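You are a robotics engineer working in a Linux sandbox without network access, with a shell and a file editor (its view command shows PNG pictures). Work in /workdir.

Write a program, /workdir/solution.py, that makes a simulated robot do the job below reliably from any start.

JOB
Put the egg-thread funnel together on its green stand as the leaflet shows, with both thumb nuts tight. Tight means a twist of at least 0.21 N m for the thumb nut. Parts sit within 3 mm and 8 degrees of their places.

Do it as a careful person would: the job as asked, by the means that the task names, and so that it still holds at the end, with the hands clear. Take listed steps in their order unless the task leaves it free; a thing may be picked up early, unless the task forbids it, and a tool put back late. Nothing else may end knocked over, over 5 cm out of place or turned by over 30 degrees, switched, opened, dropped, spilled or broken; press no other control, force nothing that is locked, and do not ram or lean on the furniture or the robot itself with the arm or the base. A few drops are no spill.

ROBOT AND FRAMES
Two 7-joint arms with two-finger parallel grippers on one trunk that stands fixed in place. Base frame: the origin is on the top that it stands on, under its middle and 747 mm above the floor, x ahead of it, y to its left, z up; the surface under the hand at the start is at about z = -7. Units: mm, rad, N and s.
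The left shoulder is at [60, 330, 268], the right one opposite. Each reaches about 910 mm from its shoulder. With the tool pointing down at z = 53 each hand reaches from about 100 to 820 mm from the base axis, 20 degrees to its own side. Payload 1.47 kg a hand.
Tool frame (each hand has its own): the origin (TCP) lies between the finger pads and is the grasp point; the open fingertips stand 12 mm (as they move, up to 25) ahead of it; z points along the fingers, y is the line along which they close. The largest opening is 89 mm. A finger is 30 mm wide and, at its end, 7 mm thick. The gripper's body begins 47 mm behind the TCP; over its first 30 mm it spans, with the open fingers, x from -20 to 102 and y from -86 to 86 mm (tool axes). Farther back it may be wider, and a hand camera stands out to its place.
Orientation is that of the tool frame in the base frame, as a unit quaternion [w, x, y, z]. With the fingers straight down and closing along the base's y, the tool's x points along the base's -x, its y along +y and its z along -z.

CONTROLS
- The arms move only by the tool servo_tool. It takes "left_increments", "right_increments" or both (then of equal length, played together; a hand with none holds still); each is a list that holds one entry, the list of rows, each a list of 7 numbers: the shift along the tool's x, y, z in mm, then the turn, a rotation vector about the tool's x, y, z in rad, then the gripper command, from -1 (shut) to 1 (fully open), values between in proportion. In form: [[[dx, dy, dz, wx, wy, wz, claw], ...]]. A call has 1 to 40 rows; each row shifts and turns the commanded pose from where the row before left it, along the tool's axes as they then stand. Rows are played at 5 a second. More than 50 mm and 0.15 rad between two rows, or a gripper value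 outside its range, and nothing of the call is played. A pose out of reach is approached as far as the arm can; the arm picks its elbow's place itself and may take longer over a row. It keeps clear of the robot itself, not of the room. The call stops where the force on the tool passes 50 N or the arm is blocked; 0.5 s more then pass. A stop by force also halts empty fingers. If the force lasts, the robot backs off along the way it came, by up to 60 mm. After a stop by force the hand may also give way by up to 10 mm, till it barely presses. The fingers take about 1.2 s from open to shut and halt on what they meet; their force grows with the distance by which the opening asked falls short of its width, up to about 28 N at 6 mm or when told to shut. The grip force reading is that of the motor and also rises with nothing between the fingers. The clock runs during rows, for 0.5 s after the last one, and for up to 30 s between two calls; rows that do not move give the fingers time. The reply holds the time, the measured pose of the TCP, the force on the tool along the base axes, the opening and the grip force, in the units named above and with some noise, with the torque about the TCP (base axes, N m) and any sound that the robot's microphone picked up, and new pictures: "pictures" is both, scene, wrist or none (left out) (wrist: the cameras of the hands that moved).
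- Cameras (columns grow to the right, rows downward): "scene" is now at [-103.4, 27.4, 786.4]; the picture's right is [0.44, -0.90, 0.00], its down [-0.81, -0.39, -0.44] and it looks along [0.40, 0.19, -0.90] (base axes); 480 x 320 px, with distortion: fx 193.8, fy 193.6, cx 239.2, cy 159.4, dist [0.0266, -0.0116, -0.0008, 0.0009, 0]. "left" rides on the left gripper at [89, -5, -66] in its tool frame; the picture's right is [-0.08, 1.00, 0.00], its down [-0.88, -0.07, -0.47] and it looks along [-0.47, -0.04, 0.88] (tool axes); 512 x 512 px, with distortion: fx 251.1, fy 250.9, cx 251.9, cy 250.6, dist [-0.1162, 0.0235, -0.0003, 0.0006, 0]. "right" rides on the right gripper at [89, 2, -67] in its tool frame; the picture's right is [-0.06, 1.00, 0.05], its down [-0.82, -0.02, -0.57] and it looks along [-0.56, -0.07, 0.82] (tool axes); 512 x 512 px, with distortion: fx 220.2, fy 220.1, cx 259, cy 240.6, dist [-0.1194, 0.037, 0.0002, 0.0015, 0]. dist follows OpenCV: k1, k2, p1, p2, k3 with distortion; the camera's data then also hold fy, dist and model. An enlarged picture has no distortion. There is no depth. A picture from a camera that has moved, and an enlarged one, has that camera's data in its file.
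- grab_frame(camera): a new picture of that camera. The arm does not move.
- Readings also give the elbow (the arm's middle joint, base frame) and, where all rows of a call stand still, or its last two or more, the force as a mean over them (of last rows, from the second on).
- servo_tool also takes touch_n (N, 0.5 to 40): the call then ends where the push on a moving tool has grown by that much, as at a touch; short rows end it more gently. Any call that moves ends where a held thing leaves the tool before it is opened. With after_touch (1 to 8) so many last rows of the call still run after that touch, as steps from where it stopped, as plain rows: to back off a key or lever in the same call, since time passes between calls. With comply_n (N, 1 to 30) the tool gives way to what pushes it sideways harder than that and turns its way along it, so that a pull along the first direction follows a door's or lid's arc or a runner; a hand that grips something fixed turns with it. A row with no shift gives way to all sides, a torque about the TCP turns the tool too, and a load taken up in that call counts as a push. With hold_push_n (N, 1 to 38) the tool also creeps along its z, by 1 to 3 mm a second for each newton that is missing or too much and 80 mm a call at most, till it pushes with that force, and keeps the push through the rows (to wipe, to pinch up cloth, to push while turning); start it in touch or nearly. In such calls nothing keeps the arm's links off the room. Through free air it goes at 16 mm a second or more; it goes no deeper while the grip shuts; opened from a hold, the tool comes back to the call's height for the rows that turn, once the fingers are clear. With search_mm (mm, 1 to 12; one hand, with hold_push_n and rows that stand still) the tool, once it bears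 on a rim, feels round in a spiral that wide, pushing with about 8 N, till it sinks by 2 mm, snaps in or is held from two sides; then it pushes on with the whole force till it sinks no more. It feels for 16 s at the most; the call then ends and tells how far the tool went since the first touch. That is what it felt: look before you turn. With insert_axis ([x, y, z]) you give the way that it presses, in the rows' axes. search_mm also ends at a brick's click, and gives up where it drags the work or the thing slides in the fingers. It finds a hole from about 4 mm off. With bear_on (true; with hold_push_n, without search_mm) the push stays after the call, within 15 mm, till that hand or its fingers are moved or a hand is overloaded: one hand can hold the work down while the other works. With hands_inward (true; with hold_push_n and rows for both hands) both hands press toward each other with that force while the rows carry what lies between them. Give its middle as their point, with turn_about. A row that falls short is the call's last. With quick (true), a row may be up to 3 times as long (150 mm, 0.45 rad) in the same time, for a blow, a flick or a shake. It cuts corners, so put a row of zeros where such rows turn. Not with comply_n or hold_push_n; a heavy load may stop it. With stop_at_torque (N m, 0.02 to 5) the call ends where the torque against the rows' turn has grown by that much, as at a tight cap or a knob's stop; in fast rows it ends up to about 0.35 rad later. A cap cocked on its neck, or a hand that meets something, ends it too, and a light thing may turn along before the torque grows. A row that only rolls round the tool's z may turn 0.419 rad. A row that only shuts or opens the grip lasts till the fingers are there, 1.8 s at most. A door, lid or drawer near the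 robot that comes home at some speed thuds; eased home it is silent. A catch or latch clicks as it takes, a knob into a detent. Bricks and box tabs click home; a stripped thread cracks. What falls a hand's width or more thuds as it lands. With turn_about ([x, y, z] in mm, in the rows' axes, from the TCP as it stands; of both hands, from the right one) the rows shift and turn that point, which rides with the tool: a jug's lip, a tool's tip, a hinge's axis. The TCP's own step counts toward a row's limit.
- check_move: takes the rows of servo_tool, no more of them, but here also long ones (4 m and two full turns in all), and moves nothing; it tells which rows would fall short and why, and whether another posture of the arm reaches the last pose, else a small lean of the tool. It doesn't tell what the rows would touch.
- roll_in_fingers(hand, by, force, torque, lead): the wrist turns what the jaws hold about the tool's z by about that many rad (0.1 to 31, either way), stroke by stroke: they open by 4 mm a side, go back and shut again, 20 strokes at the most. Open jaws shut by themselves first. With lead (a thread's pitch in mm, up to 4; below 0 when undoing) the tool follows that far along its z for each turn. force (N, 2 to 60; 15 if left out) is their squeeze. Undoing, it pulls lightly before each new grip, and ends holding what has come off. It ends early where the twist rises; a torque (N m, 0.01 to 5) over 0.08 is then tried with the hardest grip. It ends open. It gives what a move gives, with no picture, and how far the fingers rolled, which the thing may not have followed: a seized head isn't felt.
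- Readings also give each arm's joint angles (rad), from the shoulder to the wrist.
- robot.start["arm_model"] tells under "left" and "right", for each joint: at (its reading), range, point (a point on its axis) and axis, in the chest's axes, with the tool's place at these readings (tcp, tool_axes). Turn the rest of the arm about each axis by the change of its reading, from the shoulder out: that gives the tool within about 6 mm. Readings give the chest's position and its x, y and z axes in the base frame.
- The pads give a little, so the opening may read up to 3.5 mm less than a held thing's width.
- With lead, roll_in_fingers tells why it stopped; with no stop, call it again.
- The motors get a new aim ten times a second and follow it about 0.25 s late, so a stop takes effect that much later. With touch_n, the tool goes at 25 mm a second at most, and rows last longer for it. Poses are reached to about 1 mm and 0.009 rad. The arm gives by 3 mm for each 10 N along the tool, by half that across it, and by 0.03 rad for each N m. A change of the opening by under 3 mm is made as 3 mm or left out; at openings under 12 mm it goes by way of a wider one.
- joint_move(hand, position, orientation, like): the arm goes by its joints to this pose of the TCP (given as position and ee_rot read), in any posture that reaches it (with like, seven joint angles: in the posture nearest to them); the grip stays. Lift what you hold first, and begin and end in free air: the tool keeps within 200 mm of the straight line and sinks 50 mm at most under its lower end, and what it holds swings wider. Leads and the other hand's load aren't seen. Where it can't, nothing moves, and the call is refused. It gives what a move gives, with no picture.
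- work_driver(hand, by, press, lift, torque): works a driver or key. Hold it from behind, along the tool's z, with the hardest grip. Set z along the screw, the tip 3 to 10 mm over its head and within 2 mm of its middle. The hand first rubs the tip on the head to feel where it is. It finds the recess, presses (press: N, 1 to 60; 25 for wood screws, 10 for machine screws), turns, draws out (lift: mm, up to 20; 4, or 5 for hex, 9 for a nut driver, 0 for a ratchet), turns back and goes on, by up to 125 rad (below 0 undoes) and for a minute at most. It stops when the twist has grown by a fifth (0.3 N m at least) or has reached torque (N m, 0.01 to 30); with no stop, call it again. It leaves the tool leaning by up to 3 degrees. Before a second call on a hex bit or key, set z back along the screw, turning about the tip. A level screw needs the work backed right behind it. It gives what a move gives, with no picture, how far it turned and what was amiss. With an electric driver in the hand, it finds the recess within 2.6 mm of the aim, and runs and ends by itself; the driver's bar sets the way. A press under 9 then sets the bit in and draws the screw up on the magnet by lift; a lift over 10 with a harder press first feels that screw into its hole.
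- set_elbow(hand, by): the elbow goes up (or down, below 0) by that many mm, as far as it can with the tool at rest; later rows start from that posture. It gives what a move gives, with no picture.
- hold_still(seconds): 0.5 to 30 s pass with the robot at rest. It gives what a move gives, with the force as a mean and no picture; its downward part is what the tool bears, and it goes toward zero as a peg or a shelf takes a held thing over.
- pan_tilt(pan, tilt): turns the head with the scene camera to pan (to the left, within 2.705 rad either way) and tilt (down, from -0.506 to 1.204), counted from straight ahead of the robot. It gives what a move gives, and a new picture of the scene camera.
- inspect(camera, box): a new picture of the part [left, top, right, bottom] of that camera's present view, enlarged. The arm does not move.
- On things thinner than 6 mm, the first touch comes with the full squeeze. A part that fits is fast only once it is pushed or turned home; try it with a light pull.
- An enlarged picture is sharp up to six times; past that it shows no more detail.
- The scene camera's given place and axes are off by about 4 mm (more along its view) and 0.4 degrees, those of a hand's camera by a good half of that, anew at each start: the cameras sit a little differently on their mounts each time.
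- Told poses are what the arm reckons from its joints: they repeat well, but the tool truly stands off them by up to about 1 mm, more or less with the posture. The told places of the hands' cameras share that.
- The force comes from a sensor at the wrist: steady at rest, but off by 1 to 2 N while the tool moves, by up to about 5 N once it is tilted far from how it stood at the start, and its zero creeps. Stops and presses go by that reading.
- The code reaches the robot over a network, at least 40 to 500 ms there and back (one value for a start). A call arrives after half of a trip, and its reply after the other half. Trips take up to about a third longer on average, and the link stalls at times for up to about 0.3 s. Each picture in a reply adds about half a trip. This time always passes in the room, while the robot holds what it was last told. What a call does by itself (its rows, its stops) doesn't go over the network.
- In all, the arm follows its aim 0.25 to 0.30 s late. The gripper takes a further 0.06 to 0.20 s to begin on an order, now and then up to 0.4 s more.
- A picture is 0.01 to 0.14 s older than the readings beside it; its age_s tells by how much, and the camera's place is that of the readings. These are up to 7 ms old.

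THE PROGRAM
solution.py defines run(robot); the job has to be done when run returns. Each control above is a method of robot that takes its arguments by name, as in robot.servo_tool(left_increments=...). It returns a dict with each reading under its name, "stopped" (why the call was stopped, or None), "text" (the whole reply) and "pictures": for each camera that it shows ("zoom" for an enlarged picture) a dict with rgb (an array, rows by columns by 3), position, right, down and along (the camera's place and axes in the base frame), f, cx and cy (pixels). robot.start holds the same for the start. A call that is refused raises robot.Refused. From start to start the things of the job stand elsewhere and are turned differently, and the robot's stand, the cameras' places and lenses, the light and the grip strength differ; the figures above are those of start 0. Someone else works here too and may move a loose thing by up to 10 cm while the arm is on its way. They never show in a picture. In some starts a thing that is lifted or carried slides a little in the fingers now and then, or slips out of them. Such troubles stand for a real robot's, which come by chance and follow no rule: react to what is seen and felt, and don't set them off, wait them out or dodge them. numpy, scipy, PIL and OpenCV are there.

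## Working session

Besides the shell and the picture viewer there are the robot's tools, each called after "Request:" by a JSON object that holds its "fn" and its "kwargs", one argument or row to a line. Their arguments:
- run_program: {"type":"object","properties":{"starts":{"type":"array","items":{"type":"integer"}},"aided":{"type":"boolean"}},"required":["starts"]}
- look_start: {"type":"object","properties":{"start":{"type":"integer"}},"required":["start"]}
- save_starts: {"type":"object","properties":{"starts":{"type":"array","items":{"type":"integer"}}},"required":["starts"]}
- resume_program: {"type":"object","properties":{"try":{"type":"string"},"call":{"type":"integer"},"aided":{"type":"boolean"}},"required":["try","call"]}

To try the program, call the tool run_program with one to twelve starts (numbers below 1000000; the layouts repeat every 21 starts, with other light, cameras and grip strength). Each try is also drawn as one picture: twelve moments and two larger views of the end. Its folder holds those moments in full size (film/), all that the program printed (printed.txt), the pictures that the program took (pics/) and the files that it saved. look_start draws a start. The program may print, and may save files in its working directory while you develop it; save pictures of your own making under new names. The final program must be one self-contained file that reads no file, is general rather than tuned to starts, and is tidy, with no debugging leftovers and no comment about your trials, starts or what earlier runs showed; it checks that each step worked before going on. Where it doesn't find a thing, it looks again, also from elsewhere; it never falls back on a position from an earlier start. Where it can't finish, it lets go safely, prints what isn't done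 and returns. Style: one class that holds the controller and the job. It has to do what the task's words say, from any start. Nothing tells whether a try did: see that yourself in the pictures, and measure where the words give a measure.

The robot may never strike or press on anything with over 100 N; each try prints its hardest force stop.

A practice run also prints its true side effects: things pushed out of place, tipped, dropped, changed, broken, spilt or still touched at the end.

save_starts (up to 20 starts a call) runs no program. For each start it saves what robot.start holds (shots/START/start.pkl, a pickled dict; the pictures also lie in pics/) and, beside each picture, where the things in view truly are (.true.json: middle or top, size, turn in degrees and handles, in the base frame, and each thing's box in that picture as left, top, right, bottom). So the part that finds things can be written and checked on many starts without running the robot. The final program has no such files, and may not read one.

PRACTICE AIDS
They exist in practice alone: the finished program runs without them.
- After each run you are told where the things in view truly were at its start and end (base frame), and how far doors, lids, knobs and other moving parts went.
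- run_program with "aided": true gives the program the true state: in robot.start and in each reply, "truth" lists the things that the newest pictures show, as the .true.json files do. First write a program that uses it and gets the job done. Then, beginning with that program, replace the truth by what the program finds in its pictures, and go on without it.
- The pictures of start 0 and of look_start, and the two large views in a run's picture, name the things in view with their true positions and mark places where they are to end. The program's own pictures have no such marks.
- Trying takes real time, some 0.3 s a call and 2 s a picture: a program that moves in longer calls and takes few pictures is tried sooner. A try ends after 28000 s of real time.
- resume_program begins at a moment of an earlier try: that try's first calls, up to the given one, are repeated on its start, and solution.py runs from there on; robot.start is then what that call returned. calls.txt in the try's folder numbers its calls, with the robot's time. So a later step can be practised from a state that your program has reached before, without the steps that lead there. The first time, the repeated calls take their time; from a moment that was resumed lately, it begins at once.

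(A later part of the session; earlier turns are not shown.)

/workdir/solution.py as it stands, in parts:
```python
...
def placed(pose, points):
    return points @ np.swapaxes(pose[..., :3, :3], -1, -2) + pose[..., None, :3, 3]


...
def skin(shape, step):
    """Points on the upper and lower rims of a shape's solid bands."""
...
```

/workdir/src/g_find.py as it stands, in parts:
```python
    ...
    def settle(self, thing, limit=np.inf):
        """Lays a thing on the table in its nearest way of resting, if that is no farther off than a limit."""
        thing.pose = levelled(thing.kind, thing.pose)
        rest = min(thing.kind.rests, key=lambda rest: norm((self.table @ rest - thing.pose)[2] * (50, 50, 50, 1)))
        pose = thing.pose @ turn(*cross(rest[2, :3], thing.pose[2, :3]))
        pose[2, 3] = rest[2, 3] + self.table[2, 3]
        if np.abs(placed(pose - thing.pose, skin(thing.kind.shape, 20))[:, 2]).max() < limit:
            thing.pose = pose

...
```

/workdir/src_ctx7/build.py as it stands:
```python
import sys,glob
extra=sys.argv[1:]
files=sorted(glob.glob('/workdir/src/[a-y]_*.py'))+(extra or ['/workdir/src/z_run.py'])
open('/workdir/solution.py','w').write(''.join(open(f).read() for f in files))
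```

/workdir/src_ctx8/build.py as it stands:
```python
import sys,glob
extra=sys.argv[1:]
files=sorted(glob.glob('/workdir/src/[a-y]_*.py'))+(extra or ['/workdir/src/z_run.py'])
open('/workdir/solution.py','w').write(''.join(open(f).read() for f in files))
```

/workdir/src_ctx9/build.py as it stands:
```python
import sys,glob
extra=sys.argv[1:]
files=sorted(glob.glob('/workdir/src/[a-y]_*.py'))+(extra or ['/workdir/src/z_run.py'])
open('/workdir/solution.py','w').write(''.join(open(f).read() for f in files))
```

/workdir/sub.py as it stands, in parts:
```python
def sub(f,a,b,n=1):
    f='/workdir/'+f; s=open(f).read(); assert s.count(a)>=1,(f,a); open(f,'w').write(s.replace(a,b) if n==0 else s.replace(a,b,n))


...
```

```bash
cd /workdir && cp -r src src_ctx10 && python - <<'E'
from sub import sub
import inspect
print(inspect.getsource(sub))
E
cat src/d_sight.py src/e_fit.py
```

```text
def sub(f,a,b,n=1):
    f='/workdir/'+f; s=open(f).read(); assert s.count(a)>=1,(f,a); open(f,'w').write(s.replace(a,b) if n==0 else s.replace(a,b,n))

# Pictures

def camera_pose(picture):
    pose = shift(*picture["position"])
    pose[:3, :3] = Rotation.from_matrix(np.c_[picture["right"], picture["down"], picture["along"]]).as_matrix()
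    return pose


def make_view(camera, picture, robot_balls=None, loads=()):
    """A picture in logarithmic colours, with its camera's data and the robot and its loads as they stood."""
    rgb = np.asarray(picture["rgb"], np.float32)
    return SimpleNamespace(camera=camera, eye=camera_pose(picture), balls=robot_balls, loads=list(loads),
                           focal=np.array([picture["f"], picture.get("fy", picture["f"])]),
                           middle=np.array([picture["cx"], picture["cy"]]),
                           lens=np.array(picture.get("dist", np.zeros(5)), float), size=np.array(rgb.shape[1::-1]),
                           tone=cv2.GaussianBlur(np.log(rgb + 15), (0, 0), 0.8), hue=None, free=None)


def pixels(view, points):
    """Where points fall in a view; those behind the camera or far to its side fall outside."""
    seen = local(view.eye, points)
    x, y = (seen[..., i] / np.maximum(seen[..., 2], 1e-3) for i in (0, 1))
    k1, k2, p1, p2, _ = view.lens
    square = np.minimum(x * x + y * y, 3.5)
    gain = 1 + k1 * square + k2 * square ** 2 + 2 * p1 * y + 2 * p2 * x
    return np.stack([x * gain + p2 * square, y * gain + p1 * square], -1) * view.focal + view.middle


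def in_picture(view, uv, margin=3):
    return np.all((uv > margin) & (uv < view.size - 1 - margin), -1)


def sample(image, uv):
    uv = np.clip(uv, -9, 999).astype(np.float32)
    return cv2.remap(image, uv[..., 0], uv[..., 1], cv2.INTER_LINEAR, borderMode=cv2.BORDER_REPLICATE)


def behind_balls(eye, points, balls, margin=0.0):
    """Which of the points the balls hide from the eye."""
    centres = balls[:, :3] - eye
    along = unit(points - eye) @ centres.T
    return np.any((along > 0) & (along < norm(points - eye)[:, None])
                  & (dot(centres, centres) - along ** 2 < (balls[:, 3] + margin) ** 2), 1)


def sight_lines(view, step):
    """Directions through the middles of a view's blocks of step x step pixels."""
    v, u = np.meshgrid(*(np.arange((step - 1) / 2, n, step) for n in view.size[::-1]), indexing="ij")
    matrix = np.array([[view.focal[0], 0, view.middle[0]], [0, view.focal[1], view.middle[1]], [0, 0, 1]])
    flat = cv2.undistortPoints(np.stack([u, v], -1).reshape(-1, 1, 2), matrix, view.lens).reshape(u.shape + (2,))
    return unit(np.dstack([flat, np.ones(u.shape)])) @ view.eye[:3, :3].T


# Finding things by colour

def read_colours(view, table):
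    """Gives a view its hues, counted from the table's, and marks the pixels that the robot leaves free."""
    lines, eye = sight_lines(view, 4), view.eye[:3, 3]
    free = ~behind_balls(eye, eye + 3000 * lines.reshape(-1, 3), view.balls, 2).reshape(lines.shape[:2])
    ground = local(table, eye + lines * ((table[2, 3] - eye[2]) / np.minimum(lines[..., 2:], -1e-3)))
    view.hue = view.tone @ np.float32([[1 / 3, 1, -0.5], [1 / 3, 0, 1], [1 / 3, -1, -0.5]])
    blocks = cv2.resize(view.hue, free.shape[::-1], interpolation=cv2.INTER_AREA)
    top = blocks[free & (distance(TABLE.shape, ground) < 1)]
    view.free = cv2.resize(np.float32(free * (len(top) > 200)), view.size, interpolation=cv2.INTER_NEAREST)
    if len(top) > 200:
        usual = np.median(top[top[:, 1] <= np.median(top[:, 1])], 0)
        for _ in range(5):
            usual = np.average(top, 0, np.exp(-np.sum(((top - usual) / (0.4, 0.15, 0.08)) ** 2, 1)) + 1e-9)
        view.hue -= np.float32(usual)


def cover(views, shape, pose):
    """Takes the pixels that a known solid fills out of the search."""
    for view in views:
        for band in shape:
            uv = pixels(view, placed(pose, skin([band._replace(hole=False)], 20)))
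            if in_picture(view, uv, -50).any():
                outline = cv2.convexHull(np.int32(np.clip(uv, -5000, 5000).round()))
                cv2.polylines(cv2.fillConvexPoly(view.free, outline, 0), [outline], True, 0, 2)


def colour_layer(colour, views, points):
    """How much of a colour the views show at a sheet of points, on average."""
    total, weight = np.zeros((2,) + points.shape[:2], np.float32)
    low, high = np.float32(COLOURS[colour])
    for view in views:
        excess = (view.hue - np.clip(view.hue, low, high)) / np.float32([0.25, 0.1, 0.05])
        uv = pixels(view, points)
        share = sample(view.free, uv) * in_picture(view, uv)
        total += share * sample(np.exp(-dot(excess, excess)), uv)
        weight += share
    return (total + 0.02) / (weight + 0.1)


def footprint(shape, rest, grain, count=70):
    """Points on top of a resting shape, close to its outline, and as many just outside it."""
    cell, shape = grain / 3, [band for band in shape if band.drawn]
    corners = placed(rest, skin(shape, grain))
    low, high = corners.min(0) - [2 * grain, 2 * grain, 0], corners.max(0) + [2 * grain, 2 * grain, 0]
    axes = [np.linspace(a, b, int((b - a) / cell) + 2) for a, b in zip(low, high)]
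    points = np.stack(np.meshgrid(*axes, indexing="ij"), -1)
    solid = distance(shape, local(rest, points), holes=True) < cell / 4
    covered, top = solid.any(2), np.max(solid * (points[..., 2] - low[2]), 2) + low[2]
    outline = ndimage.binary_fill_holes(covered)
    nearest = ndimage.distance_transform_edt(~covered, return_indices=True)[1]
    points = np.dstack([points[:, :, 0, :2], top[tuple(nearest)]])
    depth, away = ndimage.distance_transform_edt(outline), ndimage.distance_transform_edt(~outline)
    pick = np.random.default_rng(0).choice
    return pick(points[covered & (depth <= 5)], count), pick(points[(away > 1) & (away <= 5)], count)


def search(kind, rest, views, area, reach, count):
    """The likeliest poses of a resting thing by its colour in all views, within reach along an area's x and y."""
    cell = kind.grain / 3
    points = np.vstack(footprint(kind.shape, rest, kind.grain))
    signs = np.repeat([2, -2], len(points) // 2) / len(points)
    heights = np.round(points[:, 2] / kind.grain) * kind.grain
    radius = norm(points[:, :2]).max()
    pad = int(radius / cell) + 2
    rows, columns = (2 * np.array(reach) / cell).astype(int) + 1
    corner = area @ shift(-reach[0], -reach[1])
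    x, y = np.meshgrid(cell * np.arange(-pad, rows + pad), cell * np.arange(-pad, columns + pad), indexing="ij")
    layers = {z: colour_layer(kind.colour, views, placed(corner, np.dstack([x, y, 0 * x + z]))) for z in set(heights)}
    best, best_yaw = np.full((rows, columns), -1, np.float32), np.zeros((rows, columns))
    for yaw in np.arange(0, 2 * np.pi, kind.grain / radius):
        score = np.zeros((rows, columns), np.float32)
        offsets = np.round(placed(turn(z=yaw), points)[:, :2] / cell).astype(int) + pad
        for (i, j), z, sign in zip(offsets, heights, signs):
            score += np.float32(sign) * layers[z][i:i + rows, j:j + columns]
        best_yaw[score > best] = yaw
        best = np.maximum(best, score)
    peaks = np.argwhere((best == ndimage.maximum_filter(best, 7)) & (best > 0.1))
    peaks = sorted(map(tuple, peaks), key=lambda peak: -best[peak])[:count]
    return [(best[i, j], corner @ shift(cell * i, cell * j) @ turn(z=best_yaw[i, j]) @ rest) for i, j in peaks]


# Fitting things to edges

# How far a thing is likely to be off along and about three axes
RESTING = np.array([6, 6, 0.3, 1e-4, 1e-4, 0.15])
LEVEL = np.array([6, 6, 3, 1e-4, 1e-4, 0.15])
LOOSE = np.array([6, 6, 3, 0.1, 0.1, 0.15])
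TIPPING = np.array([6, 6, 1, 0.1, 0.1, 0.15])
STANDING = np.array([2, 2, 0.5, 1e-4, 1e-4, 0.006])
SEATED = np.array([1, 1, 3, 0.02, 0.02, 0.01])
HELD = np.array([3, 0.7, 2, 0.015, 0.05, 0.03])
MOUNTED = np.array([2.5, 2.5, 2.5, 0.004, 0.004, 0.004])


def hidden(shape, points, eye):
    """Which of the points a shape hides from the eye."""
    way = eye - points + 1e-9
    ends = (np.array(bounds(shape))[:, None] - points) / way
    first, last = np.maximum(ends.min(0).max(1), 0.7 / norm(way)), np.minimum(ends.max(0).min(1), 1)
    crossed = first < last
    if crossed.any():
        along = first[crossed, None] + (last - first)[crossed, None] * np.linspace(0, 1, 32) ** 1.5
        probes = points[crossed, None] + along[..., None] * way[crossed, None]
        crossed[crossed] = np.any(distance(shape, probes, holes=True) < -0.3, 1)
    return crossed


def in_the_open(points, eye, scene):
    """Which of the points none of the (shape, pose) pairs hides from the eye."""
    keep = np.full(len(points), True)
    for shape, pose in scene:
        if keep.any():
            keep[keep] = ~hidden(shape, local(pose, points[keep]), local(pose, eye))
    return keep


def edges(shape, eye, step, pixel):
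    """Points on those edges of a shape that face the eye, and their tangents."""
    found = []
    for band in shape:
        height, axis = band.z1 - band.z0, eye[:2] - (band.x, band.y)
        foot, normal = rim(band, step)
        rise, tangent = band.flare * normal + height * UP, cross(UP, normal)
        wall_seen = (dot(normal - UP * band.flare / height, eye - foot) > 0) != band.hole
        distinct = (np.abs(dot(rise, unit(cross(tangent, eye - foot)))) > 3 * pixel) & ("o" not in band.drawn)
        for end, points, face_seen in (("0", foot, eye[2] < band.z0), ("1", foot + rise, eye[2] > band.z1)):
            keep = (end in band.drawn) & ((wall_seen != face_seen) | wall_seen & (distinct | band.hole))
            found.append((points[keep], tangent[keep]))
        lean = (band.corner + band.flare * (eye[2] - band.z0) / height) / norm(axis)
        if "s" in band.drawn and band.length == 2 * band.corner and not band.hole and abs(lean) < 1:
            share = np.linspace(0, 1, 2 * max(2, int(height / step)) + 1)[1::2, None]
            for angle in np.arctan2(axis[1], axis[0]) + np.array([1, -1]) * np.arccos(lean):
                normal = np.array([np.cos(angle), np.sin(angle), 0])
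                rise = band.flare * normal + height * UP
                found.append(((band.x, band.y, band.z0) + band.corner * normal + share * rise, unit(rise) + 0 * share))
    return [np.concatenate(part) for part in zip(*found)]


def visible_edges(view, thing, scene):
    """Points and tangents of the edges of a thing that neither it, the robot nor the (shape, pose) pairs hide."""
    shape, eye = thing.kind.shape, view.eye[:3, 3]
    pixel = norm(eye - middle(thing)) / view.focal[0]
    step = max(np.ptp(bounds(shape), axis=0).max() / 70, 2.5 * pixel)
    points, tangents = edges(shape, local(thing.pose, eye), step, pixel)
    points, tangents = placed(thing.pose, points), tangents @ thing.pose[:3, :3].T
    keep = in_picture(view, pixels(view, points), 5) & ~behind_balls(eye, points, view.balls, 1)
    keep[keep] = in_the_open(points[keep], eye, [(shape, thing.pose)] + view.loads + scene)
    return points[keep], tangents[keep]


def steps_across(view, points, tangents, spread):
    """For each edge point: pixels across its edge per mm, and offsets and strengths of nearby steps in colour."""
    uv = pixels(view, points)
    along = unit(pixels(view, points + 0.1 * tangents) - uv)
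    across = along[:, ::-1] * (1, -1)
    slope = np.stack([dot(pixels(view, points + 0.1 * axis) - uv, across) / 0.1 for axis in np.eye(3)], -1)
    width = max(spread * np.median(norm(slope)), 0.9)
    offsets = np.arange(-int(5 * width) - 4, int(5 * width) + 5) / 2
    line = uv[:, None] + offsets[:, None] * across[:, None]
    before, profile, after = (sample(view.tone, line + side * along[:, None]) for side in (-1.2, 0, 1.2))
    profile = (before + profile + after) / 3
    change = norm(profile[:, 2:] - profile[:, :-2])
    a, b, c = change[:, :-2], change[:, 1:-1], change[:, 2:]
    strength = np.where((b > a) & (b >= c), np.maximum(b - 0.5 * norm(after - before)[:, 2:-2], 0), 0)
    offsets = offsets[2:-2] + 0.25 * (a - c) / np.minimum(a - 2 * b + c, -1e-9)
    best = np.argsort(-strength, 1)[:, :4]
    return slope, np.take_along_axis(offsets, best, 1), np.take_along_axis(strength, best, 1), width


def twists(points, slope, centre, axes):
    """Pixels that edge points move for shifts along and turns about axes through a centre."""
    return np.c_[slope @ axes, cross(points - centre, slope) @ axes]


def fit(things, views, scene, slack, spreads, axes=np.eye(3), mount_slack=1e-6):
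    """Moves things, within their slack along and about the axes, till their edges lie on those in the views.

    Each spread is one round's reach in mm. Sets each thing's support, the share of its edges that were
    found, and returns by how much the hand cameras seem to sit off their assumed places.
    """
    count = len(things) + len(HANDS)
    stiffness = np.r_[np.resize(slack, 6 * len(things)), np.resize(mount_slack, 12)] ** -2.0
    total, errors = np.zeros(6 * count), {hand: shift() for hand in HANDS}
    for spread in spreads:
        terms = []
        for i, thing in enumerate(things):
            others = scene + [(other.kind.shape, other.pose) for other in things if other is not thing]
            for view in views:
                points, tangents = visible_edges(view, thing, others) if in_sight(view, thing) else ((), ())
                if len(points) > 3:
                    slope, *steps = steps_across(view, points, tangents, spread)
                    columns = np.r_[6 * i + np.arange(6), 6 * (len(things) + HANDS.index(view.camera)) + np.arange(6)]
                    terms.append((i, columns, *steps, np.c_[twists(points, slope, middle(thing), axes),
                                                            -twists(points, slope, view.eye[:3, 3], view.eye[:3, :3])]))
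        change = np.zeros(6 * count)
        for _ in range(4):
            matrix, pull, found = np.diag(stiffness), -stiffness * (total + change), np.zeros((2, len(things)))
            for i, columns, offsets, strengths, width, moves in terms:
                misses = offsets - (moves @ change[columns])[:, None]
                weights = strengths ** 2 / (strengths ** 2 + 0.05 ** 2) * np.exp(-0.5 * (misses / width) ** 2)
                best = np.arange(len(misses)), np.argmax(weights * np.sqrt(strengths), 1)
                weighted = moves.T * weights[best] * 0.3 / (width ** 2 + 1)
                matrix[np.ix_(columns, columns)] += weighted @ moves
                pull[columns] += weighted @ misses[best]
                found[:, i] += weights[best].sum(), len(misses)
            change += np.linalg.solve(matrix, pull)
        total += change
        for thing, step, matched, shown in zip(things, change.reshape(-1, 6), *found):
            centre = middle(thing)
            thing.pose = shift(*centre + axes @ step[:3]) @ turn(*axes @ step[3:]) @ shift(*-centre) @ thing.pose
            thing.support, thing.shown = matched / (shown + 5), shown
        for hand, step in zip(HANDS, change.reshape(-1, 6)[len(things):]):
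            errors[hand] = errors[hand] @ shift(*step[:3]) @ turn(*step[3:])
            for view in views:
                view.eye = view.eye @ shift(*step[:3]) @ turn(*step[3:]) if view.camera == hand else view.eye
    return errors


def evidence(thing):
    """How much the edges that were found, less those that weren't, speak for a fitted thing."""
    return (thing.support - 0.3) * thing.shown


def best_fit(kind, poses, views, scene, slack, axes=np.eye(3), enough=0.55):
    """The thing that fits the views best from one of these poses, unless the first has support enough."""
    things = [make_thing(kind, pose) for pose in poses]
    for thing in things:
        if things[0].support < enough:
            fit([thing], views, scene, slack, np.array([0.35, 0.2, 0.1, 0.05]) * kind.grain, axes)
    return max(things, key=lambda thing: max(evidence(thing), 0) + thing.support)


def in_sight(view, thing):
    """Whether a view may show a thing, and not from too flat an angle."""
    size, way = norm(np.ptp(bounds(thing.kind.shape), axis=0)) / 2, view.eye[:3, 3] - middle(thing)
    near = in_picture(view, pixels(view, middle(thing)), -size * view.focal[0] / norm(way))
    return near and (norm(way) < 350 or unit(way)[2] > 0.6)
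```

```bash
cd /workdir && python - <<'E'
from sub import sub
sub('src/g_find.py','"""Lays a thing on the table in its nearest way of resting, if that is no farther off than a limit."""','"""Lays a thing on the table in its nearest way of resting, if that is no farther down than a limit."""')
sub('src/g_find.py','if np.abs(placed(pose - thing.pose, skin(thing.kind.shape, 20))[:, 2]).max() < limit:','if placed(thing.pose - pose, skin(thing.kind.shape, 20))[:, 2].max() < limit:')
E
python src/build.py && awk 'length>120{print FILENAME": "FNR}' solution.py; tail -12 solution.py | cat -A | cut -c1-100; python -m pyflakes solution.py 2>&1 | head; python -c "import ast;ast.parse(open('solution.py').read())"; wc -l solution.py
```

```text
        """Does the leaflet's steps in their order, and says what is left if one of them fails."""$
        steps = list(STEPS)$
        if self.persist(self.take_stock, rounds=3):$
            while steps and self.persist(self.do_step, steps[0], rounds=40):$
                steps.pop(0)$
            for hand in sorted(HANDS, key=lambda hand: self.tool(hand)[2, 3]):$
                self.persist(self.leave, hand, rounds=3)$
        print("Not done: " + ", ".join(step.kind.name for step in steps) if steps else "The funnel i
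$
$
def run(robot):$
    FunnelAssembler(robot).assemble()$
python3.13: No module named pyflakes
1815 solution.py
```

Request:
{"fn": "run_program", "kwargs": {
  "starts": [339,341,342,346,348,349]
}}

```text
start 339: the program ran to its end; ended at 1534 s after 725 calls; force stops 0; side effects: none; picture: runs/055_start339/film.png
truly, at the start (base frame, mm): drip pan middle [406.0, 161.0, 8.0], turned 73.0 degrees; spout plate middle [271.0, 557.0, 17.0], turned 59.0 degrees; gasket middle [342.0, 500.0, 15.0], turned -124.0 degrees; copper funnel middle [485.0, 381.0, 25.0], turned -98.0 degrees; brass spout middle [386.0, -83.0, 1.0], turned 176.0 degrees; brass spout middle [329.0, -103.0, 1.0], turned -42.0 degrees; brass spout middle [335.0, -167.0, 1.0], turned 27.0 degrees; brass spout middle [65.0, -151.0, 1.0], turned -75.0 degrees; brass spout middle [451.0, 88.0, 1.0], turned 7.0 degrees; yolk sieve middle [280.0, -56.0, 13.0], turned 74.0 degrees; funnel lid middle [107.0, 96.0, 11.0], turned -104.0 degrees; thumb nut middle [95.0, -250.0, 5.0], turned -79.0 degrees; thumb nut middle [203.0, -257.0, 5.0], turned -49.0 degrees; funnel stand middle [282.0, 198.0, 54.0], turned -103.0 degrees; leaflet middle [624.0, 140.0, 128.0], turned -98.0 degrees; spout rack middle [186.0, -79.0, 13.0], turned -107.0 degrees
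truly, at the end (base frame, mm): drip pan middle [281.0, 197.0, 22.0], turned -103.0 degrees; spout plate middle [283.0, 198.0, 94.0], turned -103.0 degrees; gasket middle [281.0, 198.0, 100.0], turned 77.0 degrees; copper funnel middle [281.0, 197.0, 132.0], turned -103.0 degrees; yolk sieve middle [282.0, 197.0, 155.0], turned 77.0 degrees; funnel lid middle [281.0, 198.0, 182.0], turned -103.0 degrees; thumb nut middle [257.0, 95.0, 115.0], turned -58.0 degrees; thumb nut middle [306.0, 301.0, 115.0], turned -50.0 degrees; plate rest middle [312.0, 528.0, 4.0], turned -132.0 degrees
Trying again: no free way for the left arm.
Trying again: the left arm refuses its way.
Trying again: no free way for the left arm.
Trying again: no free way for the left arm.
Trying again: the left arm was stopped: stopped (left hand): the held thing left the tool; the commanded pose is now the measured one.
Trying again: the spout isn't in the fingers.
Trying again: the left arm refuses its way.
Trying again: the left arm refuses its way.
The funnel is together.

start 341: the program ran to its end; ended at 1505 s after 717 calls; force stops 0; side effects: none; picture: runs/055_start341/film.png
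truly, at the start (base frame, mm): drip pan middle [352.0, -204.0, 4.0], turned 78.0 degrees; spout plate middle [110.0, 529.0, 13.0], turned 82.0 degrees; gasket middle [215.0, 526.0, 11.0], turned 91.0 degrees; copper funnel middle [409.0, 485.0, 21.0], turned -78.0 degrees; brass spout middle [376.0, 251.0, -3.0], turned 117.0 degrees; brass spout middle [527.0, -64.0, -3.0], turned -47.0 degrees; brass spout middle [138.0, 133.0, -3.0], turned -54.0 degrees; brass spout middle [375.0, 209.0, -3.0], turned 89.0 degrees; brass spout middle [536.0, 22.0, -3.0], turned -142.0 degrees; yolk sieve middle [405.0, 30.0, 9.0], turned -66.0 degrees; funnel lid middle [334.0, -5.0, 7.0], turned 105.0 degrees; thumb nut middle [127.0, -38.0, 1.0], turned -134.0 degrees; thumb nut middle [419.0, 161.0, 1.0], turned -73.0 degrees; spout rack middle [248.0, -38.0, 9.0], turned -86.0 degrees; funnel stand middle [263.0, 229.0, 50.0], turned -86.0 degrees; plate rest middle [173.0, 524.0, 0.0], turned -84.0 degrees
truly, at the end (base frame, mm): drip pan middle [263.0, 228.0, 18.0], turned 94.0 degrees; spout plate middle [264.0, 229.0, 90.0], turned -86.0 degrees; gasket middle [263.0, 229.0, 96.0], turned -86.0 degrees; copper funnel middle [263.0, 229.0, 128.0], turned -86.0 degrees; yolk sieve middle [262.0, 230.0, 151.0], turned -86.0 degrees; funnel lid middle [263.0, 231.0, 178.0], turned 95.0 degrees; thumb nut middle [255.0, 335.0, 111.0], turned -101.0 degrees; thumb nut middle [271.0, 123.0, 111.0], turned 155.0 degrees; plate rest middle [172.0, 524.0, 0.0], turned -84.0 degrees
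Trying again: the drip pan has slid in the fingers.
Trying again: the right hand fell short.
Trying again: the spout has slid in the fingers.
Trying again: no grip for the spout.
Trying again: the spout isn't where it was.
The funnel is together.

start 342: the program ran to its end; ended at 1296 s after 658 calls; force stops 0; side effects: none; picture: runs/055_start342/film.png
truly, at the start (base frame, mm): drip pan middle [423.0, -44.0, 7.0], turned -166.0 degrees; spout plate middle [221.0, 320.0, 16.0], turned -96.0 degrees; gasket middle [295.0, 306.0, 14.0], turned -95.0 degrees; copper funnel middle [509.0, 238.0, 24.0], turned -21.0 degrees; brass spout middle [304.0, -546.0, 0.0], turned 71.0 degrees; brass spout middle [-2.0, -234.0, 0.0], turned 158.0 degrees; brass spout middle [273.0, -216.0, 0.0], turned 86.0 degrees; brass spout middle [103.0, 19.0, 0.0], turned 63.0 degrees; brass spout middle [9.0, -92.0, 0.0], turned 62.0 degrees; yolk sieve middle [505.0, -385.0, 12.0], turned 152.0 degrees; funnel lid middle [363.0, -261.0, 10.0], turned 74.0 degrees; thumb nut middle [443.0, -279.0, 4.0], turned -27.0 degrees; thumb nut middle [231.0, -453.0, 4.0], turned -147.0 degrees; leaflet middle [629.0, -82.0, 127.0], turned -100.0 degrees; funnel stand middle [272.0, -14.0, 54.0], turned -98.0 degrees; spout rack middle [216.0, -295.0, 12.0], turned -55.0 degrees
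truly, at the end (base frame, mm): drip pan middle [272.0, -15.0, 21.0], turned 82.0 degrees; spout plate middle [272.0, -14.0, 93.0], turned 82.0 degrees; gasket middle [272.0, -14.0, 99.0], turned 82.0 degrees; copper funnel middle [272.0, -14.0, 131.0], turned -98.0 degrees; brass spout middle [278.0, 32.0, 88.0], turned -22.0 degrees; brass spout middle [266.0, -59.0, 88.0], turned -67.0 degrees; brass spout middle [271.0, -14.0, 88.0], turned -37.0 degrees; brass spout middle [275.0, 9.0, 88.0], turned -39.0 degrees; brass spout middle [269.0, -36.0, 88.0], turned -14.0 degrees; yolk sieve middle [272.0, -13.0, 154.0], turned 82.0 degrees; funnel lid middle [272.0, -13.0, 181.0], turned -98.0 degrees; thumb nut middle [257.0, -119.0, 114.0], turned -169.0 degrees; thumb nut middle [286.0, 91.0, 114.0], turned 1.0 degrees
Trying again: the right hand fell short.
Trying again: the right hand fell short.
Trying again: the right hand fell short.
Trying again: the thumb nut didn't take the thread.
The funnel is together.

start 346: the program ran to its end; ended at 1608 s after 751 calls; force stops 0; side effects: none; picture: runs/055_start346/film.png
truly, at the start (base frame, mm): drip pan middle [420.0, -623.0, 3.0], turned -175.0 degrees; spout plate middle [123.0, 130.0, 12.0], turned 75.0 degrees; gasket middle [206.0, 114.0, 10.0], turned 80.0 degrees; copper funnel middle [362.0, -8.0, 20.0], turned 111.0 degrees; brass spout middle [406.0, -202.0, -4.0], turned -154.0 degrees; brass spout middle [86.0, -479.0, -4.0], turned 175.0 degrees; brass spout middle [273.0, -547.0, -4.0], turned -73.0 degrees; brass spout middle [242.0, -513.0, 16.0], turned 34.0 degrees; brass spout middle [348.0, -305.0, -4.0], turned -84.0 degrees; yolk sieve middle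 [442.0, -442.0, 8.0], turned -99.0 degrees; funnel lid middle [68.0, -139.0, 6.0], turned 113.0 degrees; thumb nut middle [25.0, -445.0, 0.0], turned -48.0 degrees; thumb nut middle [323.0, -387.0, 0.0], turned 88.0 degrees; leaflet middle [545.0, -106.0, 123.0], turned -77.0 degrees; funnel stand middle [204.0, -164.0, 49.0], turned -80.0 degrees; plate rest middle [164.0, 124.0, -1.0], turned -99.0 degrees
truly, at the end (base frame, mm): drip pan middle [203.0, -164.0, 17.0], turned -80.0 degrees; spout plate middle [204.0, -164.0, 89.0], turned 99.0 degrees; gasket middle [204.0, -164.0, 95.0], turned 99.0 degrees; copper funnel middle [203.0, -164.0, 127.0], turned -81.0 degrees; brass spout middle [205.0, -164.0, 84.0], turned 57.0 degrees; brass spout middle [208.0, -187.0, 84.0], turned -142.0 degrees; brass spout middle [201.0, -142.0, 84.0], turned -130.0 degrees; brass spout middle [212.0, -210.0, 84.0], turned 51.0 degrees; brass spout middle [196.0, -119.0, 84.0], turned -129.0 degrees; yolk sieve middle [203.0, -164.0, 150.0], turned 100.0 degrees; funnel lid middle [203.0, -163.0, 177.0], turned -81.0 degrees; thumb nut middle [221.0, -269.0, 110.0], turned 109.0 degrees; thumb nut middle [186.0, -60.0, 110.0], turned 161.0 degrees; leaflet middle [545.0, -106.0, 123.0], turned -77.0 degrees
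Trying again: the right arm was stopped: stopped (right hand): the held thing left the tool; the commanded pose is now the measured one.
Trying again: the spout isn't in the fingers.
Trying again: the right arm was stopped: stopped (right hand): the held thing left the tool; the commanded pose is now the measured one.
Trying again: the spout isn't in the fingers.
Trying again: the funnel has slid in the fingers.
Trying again: the thumb nut isn't where it was.
Trying again: the right arm was stopped: stopped (right hand): the held thing left the tool; the commanded pose is now the measured one.
Trying again: the thumb nut isn't in the fingers.
The funnel is together.

start 348: the program ran to its end; ended at 1146 s after 648 calls; force stops 0; side effects: none; picture: runs/055_start348/film.png
truly, at the start (base frame, mm): drip pan middle [270.0, -391.0, 8.0], turned 161.0 degrees; spout plate middle [139.0, 476.0, 17.0], turned 99.0 degrees; gasket middle [229.0, 482.0, 15.0], turned -84.0 degrees; copper funnel middle [385.0, 396.0, 25.0], turned -104.0 degrees; brass spout middle [68.0, -156.0, 0.0], turned -61.0 degrees; brass spout middle [347.0, 184.0, 0.0], turned -144.0 degrees; brass spout middle [343.0, 70.0, 0.0], turned 167.0 degrees; brass spout middle [129.0, 81.0, 0.0], turned 71.0 degrees; brass spout middle [91.0, -66.0, 0.0], turned -58.0 degrees; yolk sieve middle [362.0, -164.0, 13.0], turned -9.0 degrees; funnel lid middle [433.0, -18.0, 11.0], turned 40.0 degrees; thumb nut middle [556.0, -93.0, 5.0], turned -81.0 degrees; thumb nut middle [383.0, -308.0, 5.0], turned -32.0 degrees; leaflet middle [607.0, 222.0, 127.0], turned -87.0 degrees; funnel stand middle [227.0, 144.0, 54.0], turned -84.0 degrees; spout rack middle [220.0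, -124.0, 21.0], turned -84.0 degrees
truly, at the end (base frame, mm): drip pan middle [227.0, 143.0, 22.0], turned -84.0 degrees; spout plate middle [-95.0, 617.0, -1.0], turned -38.0 degrees; gasket middle [230.0, 482.0, 15.0], turned -84.0 degrees; copper funnel middle [385.0, 396.0, 25.0], turned -104.0 degrees; brass spout middle [68.0, -156.0, 0.0], turned -61.0 degrees; brass spout middle [343.0, 70.0, 0.0], turned 167.0 degrees; brass spout middle [129.0, 81.0, 0.0], turned 71.0 degrees; brass spout middle [91.0, -66.0, 0.0], turned -58.0 degrees; yolk sieve middle [362.0, -164.0, 13.0], turned -9.0 degrees; funnel lid middle [433.0, -18.0, 11.0], turned 40.0 degrees; thumb nut middle [556.0, -93.0, 5.0], turned -81.0 degrees; thumb nut middle [383.0, -308.0, 5.0], turned -32.0 degrees; plate rest middle [185.0, 477.0, 4.0], turned -84.0 degrees
Trying again: the stand isn't where it was.
Trying again: the stand isn't where it was.
Trying again: the stand isn't where it was.
Trying again: the stand isn't where it was.
Trying again: the stand isn't where it was.
Trying again: the stand isn't where it was.
Trying again: the spout plate isn't where it was.
Trying again: the spout plate isn't where it was.
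Not done: spout plate, spout, spout, spout, spout, spout, gasket, funnel, thumb nut, thumb nut, sieve, lid

start 349: the program ran to its end; ended at 1506 s after 661 calls; force stops 0; side effects: none; picture: runs/055_start349/film.png
truly, at the start (base frame, mm): drip pan middle [439.0, -17.0, 9.0], turned -34.0 degrees; spout plate middle [240.0, 491.0, 18.0], turned -105.0 degrees; gasket middle [330.0, 455.0, 16.0], turned 77.0 degrees; copper funnel middle [462.0, 442.0, 26.0], turned -102.0 degrees; brass spout middle [157.0, 106.0, 1.0], turned 61.0 degrees; brass spout middle [273.0, -237.0, 1.0], turned -162.0 degrees; brass spout middle [525.0, 84.0, 1.0], turned -15.0 degrees; brass spout middle [99.0, 129.0, 1.0], turned 58.0 degrees; brass spout middle [435.0, -114.0, 1.0], turned -15.0 degrees; yolk sieve middle [419.0, -263.0, 14.0], turned -61.0 degrees; funnel lid middle [307.0, -83.0, 12.0], turned -84.0 degrees; thumb nut middle [155.0, -291.0, 6.0], turned 106.0 degrees; thumb nut middle [68.0, -196.0, 6.0], turned -135.0 degrees; funnel stand middle [296.0, 173.0, 55.0], turned -97.0 degrees; spout rack middle [227.0, -85.0, 14.0], turned -97.0 degrees; leaflet middle [681.0, 191.0, 128.0], turned -100.0 degrees
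truly, at the end (base frame, mm): drip pan middle [296.0, 173.0, 23.0], turned -97.0 degrees; spout plate middle [296.0, 172.0, 95.0], turned -97.0 degrees; gasket middle [296.0, 173.0, 101.0], turned -97.0 degrees; copper funnel middle [296.0, 173.0, 133.0], turned -97.0 degrees; brass spout middle [293.0, 150.0, 89.0], turned -133.0 degrees; brass spout middle [299.0, 195.0, 89.0], turned -132.0 degrees; brass spout middle [290.0, 126.0, 89.0], turned -144.0 degrees; brass spout middle [297.0, 172.0, 89.0], turned -127.0 degrees; yolk sieve middle [296.0, 173.0, 156.0], turned 83.0 degrees; funnel lid middle [297.0, 174.0, 183.0], turned -97.0 degrees; thumb nut middle [309.0, 278.0, 116.0], turned 88.0 degrees; thumb nut middle [282.0, 68.0, 116.0], turned 117.0 degrees
Trying again: the right arm refuses its way.
Trying again: the right hand fell short.
Trying again: the left arm refuses its way.
Trying again: the left arm refuses its way.
Trying again: the left arm refuses its way.
Trying again: the left arm refuses its way.
Trying again: the right arm refuses its way.
Trying again: the right arm refuses its way.
Trying again: the right hand fell short.
The funnel is together.
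```

View /workdir/runs/055_start348/film.png

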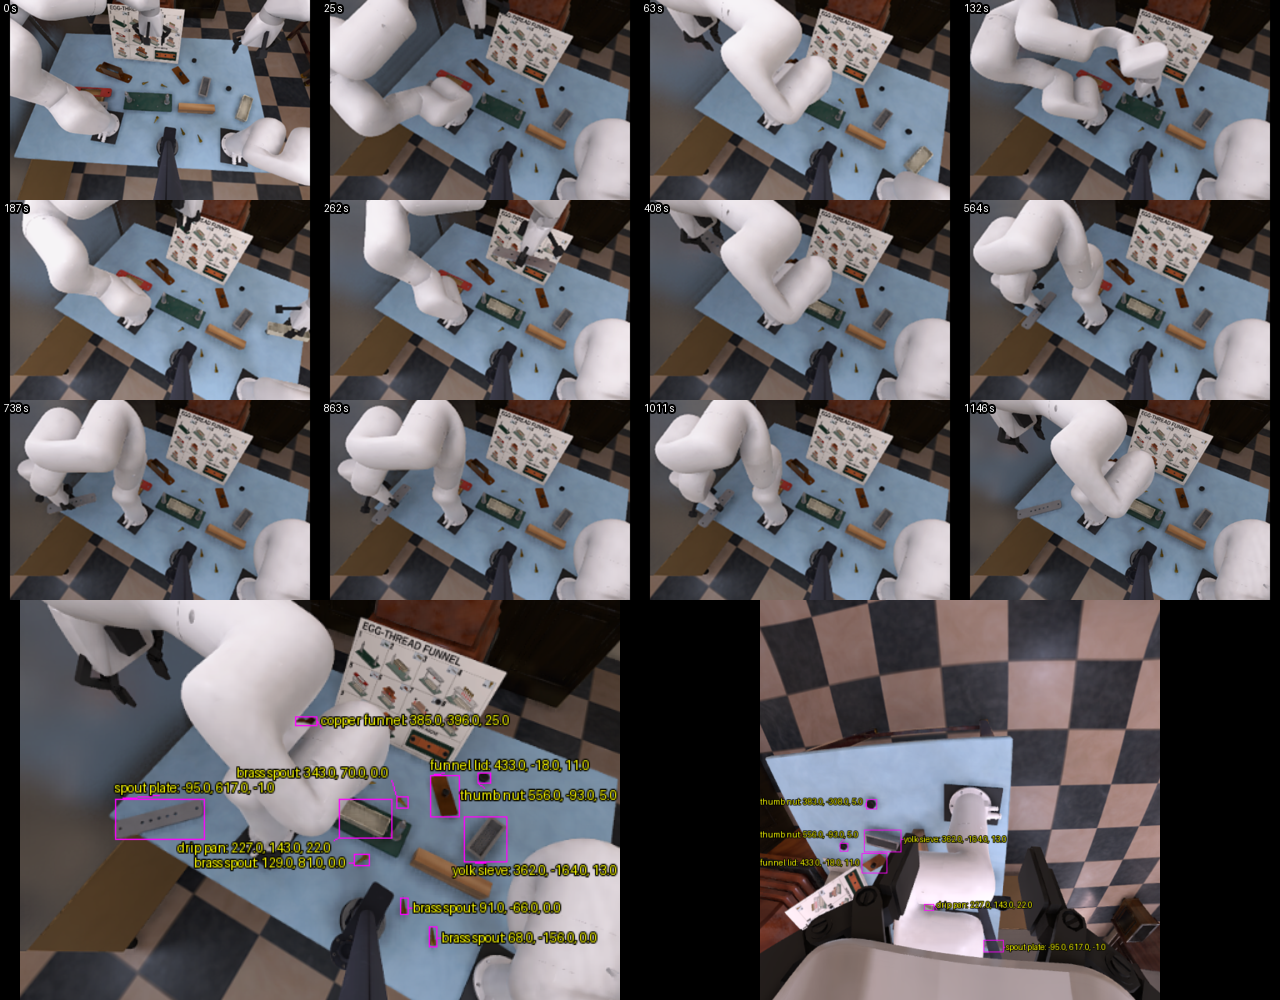

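```bash
cd /workdir/runs/055_start348 && ls; ls pics | grep png | tr '\n' ' '; sed -n 95,200p calls.txt | cut -c1-200
```

```text
calls.txt
film
film.png
pics
printed.txt
solution.py
000_left.png 000_right.png 000_scene.png 006_scene.png 007_scene.png 014_left.png 017_left.png 019_left.png 023_left.png 025_left.png 029_left.png 032_left.png 034_left.png 040_left.png 047_right.png 049_right.png 051_right.png 054_right.png 056_right.png 075_left.png 081_left.png 084_left.png 092_right.png 095_right.png 101_right.png 108_right.png 110_right.png 122_right.png 126_right.png 128_right.png 134_right.png 135_right.png 144_left.png 146_left.png 161_left.png 164_left.png 167_left.png 170_left.png 173_left.png 181_right.png 183_right.png 190_left.png 193_left.png 196_left.png 198_left.png 201_left.png 206_right.png 209_right.png 218_left.png 221_left.png 225_left.png 228_left.png 230_left.png 233_right.png 235_right.png 242_left.png 245_left.png 248_left.png 250_left.png 253_left.png 258_right.png 260_right.png 269_left.png 272_left.png 276_left.png 278_left.png 284_right.png 287_right.png 296_left.png 299_left.png 302_left.png 304_left.png 309_right.png 312_right.png 328_left.png 331_left.png 333_left.png 335_zoom.png 337_zoom.png 342_left.png 344_left.png 359_left.png 361_left.png 379_left.png 381_left.png 396_left.png 398_left.png 412_left.png 414_left.png 418_left.png 420_left.png 422_zoom.png 424_zoom.png 427_left.png 429_left.png 443_left.png 445_left.png 457_left.png 459_left.png 472_left.png 474_left.png 487_left.png 489_left.png 501_left.png 503_left.png 516_left.png 518_left.png 530_left.png 532_left.png 545_left.png 547_left.png 559_left.png 561_left.png 574_left.png 576_left.png 588_left.png 590_left.png 603_left.png 605_left.png 617_left.png 619_left.png 632_left.png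 634_left.png 646_left.png 648_left.png 661_left.png 663_left.png 675_left.png 677_left.png 690_left.png 692_left.png 95 187.1 s joint_move
96 189.6 s joint_move
97 192.1 s joint_move
98 194.5 s joint_move
99 195.9 s servo_tool
100 196.1 s grab_frame
101 197.4 s servo_tool
102 198.8 s servo_tool
103 198.9 s grab_frame
104 200.2 s servo_tool
105 200.5 s grab_frame
106 202.2 s servo_tool
107 210.9 s servo_tool
108 212.2 s servo_tool
109 215.4 s servo_tool
110 215.5 s grab_frame
111 215.8 s grab_frame
112 217.6 s servo_tool
113 220.1 s joint_move
114 222.5 s joint_move
115 224.2 s joint_move
116 225.8 s joint_move
117 228.1 s joint_move
118 230.4 s joint_move
119 230.6 s grab_frame
120 231.9 s servo_tool
121 232.1 s grab_frame
122 233.0 s servo_tool
123 234.9 s servo_tool
124 236.9 s servo_tool
125 241.0 s servo_tool
126 243.0 s joint_move
127 244.3 s joint_move
128 245.5 s joint_move
129 247.7 s joint_move
130 248.6 s joint_move
131 250.0 s servo_tool
132 250.2 s grab_frame
133 251.5 s servo_tool
134 253.6 s servo_tool
135 253.7 s grab_frame
136 255.1 s servo_tool
137 259.8 s joint_move
138 259.9 s grab_frame
139 261.8 s joint_move
140 261.9 s grab_frame
141 264.4 s joint_move
142 266.9 s joint_move
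143 267.0 s grab_frame
144 269.4 s joint_move
145 271.5 s joint_move
146 274.6 s joint_move
147 276.2 s joint_move
148 277.8 s joint_move
149 279.3 s joint_move
150 279.4 s grab_frame
151 282.3 s joint_move
152 282.5 s grab_frame
153 286.8 s joint_move
154 288.7 s joint_move
155 291.1 s joint_move
156 293.3 s joint_move
157 294.6 s servo_tool
158 294.7 s grab_frame
159 296.2 s servo_tool
160 297.6 s servo_tool
161 297.7 s grab_frame
162 299.1 s servo_tool
163 303.0 s joint_move
164 303.1 s grab_frame
165 304.9 s joint_move
166 305.0 s grab_frame
167 307.1 s joint_move
168 307.3 s grab_frame
169 310.3 s joint_move
170 312.3 s joint_move
171 315.1 s joint_move
172 316.9 s joint_move
173 317.0 s grab_frame
174 319.4 s joint_move
175 321.7 s joint_move
176 321.8 s grab_frame
177 325.0 s joint_move
178 326.7 s joint_move
179 328.3 s joint_move
180 329.9 s joint_move
181 333.2 s joint_move
182 335.4 s joint_move
183 336.8 s servo_tool
184 336.9 s grab_frame
185 338.3 s servo_tool
186 340.4 s servo_tool
187 340.5 s grab_frame
188 341.9 s servo_tool
189 346.3 s joint_move
190 346.4 s grab_frame
191 348.4 s joint_move
192 350.3 s joint_move
193 350.5 s grab_frame
194 352.4 s joint_move
195 352.6 s grab_frame
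196 356.6 s joint_move
197 358.8 s joint_move
198 359.0 s grab_frame
199 360.4 s joint_move
200 360.5 s grab_frame
```

```bash
cd /workdir/runs/055_start348/pics && python - <<'E'
from PIL import Image
names=['144_left','161_left','164_left','190_left','193_left','299_left','342_left','344_left','359_left','361_left','379_left','381_left']
W=Image.new('RGB',(4*400,3*400))
for i,n in enumerate(names):
    W.paste(Image.open(n+'.png').resize((400,400)),(i%4*400,i//4*400))
W.save('/tmp/m.png')
E
```

```text
(no output)
```

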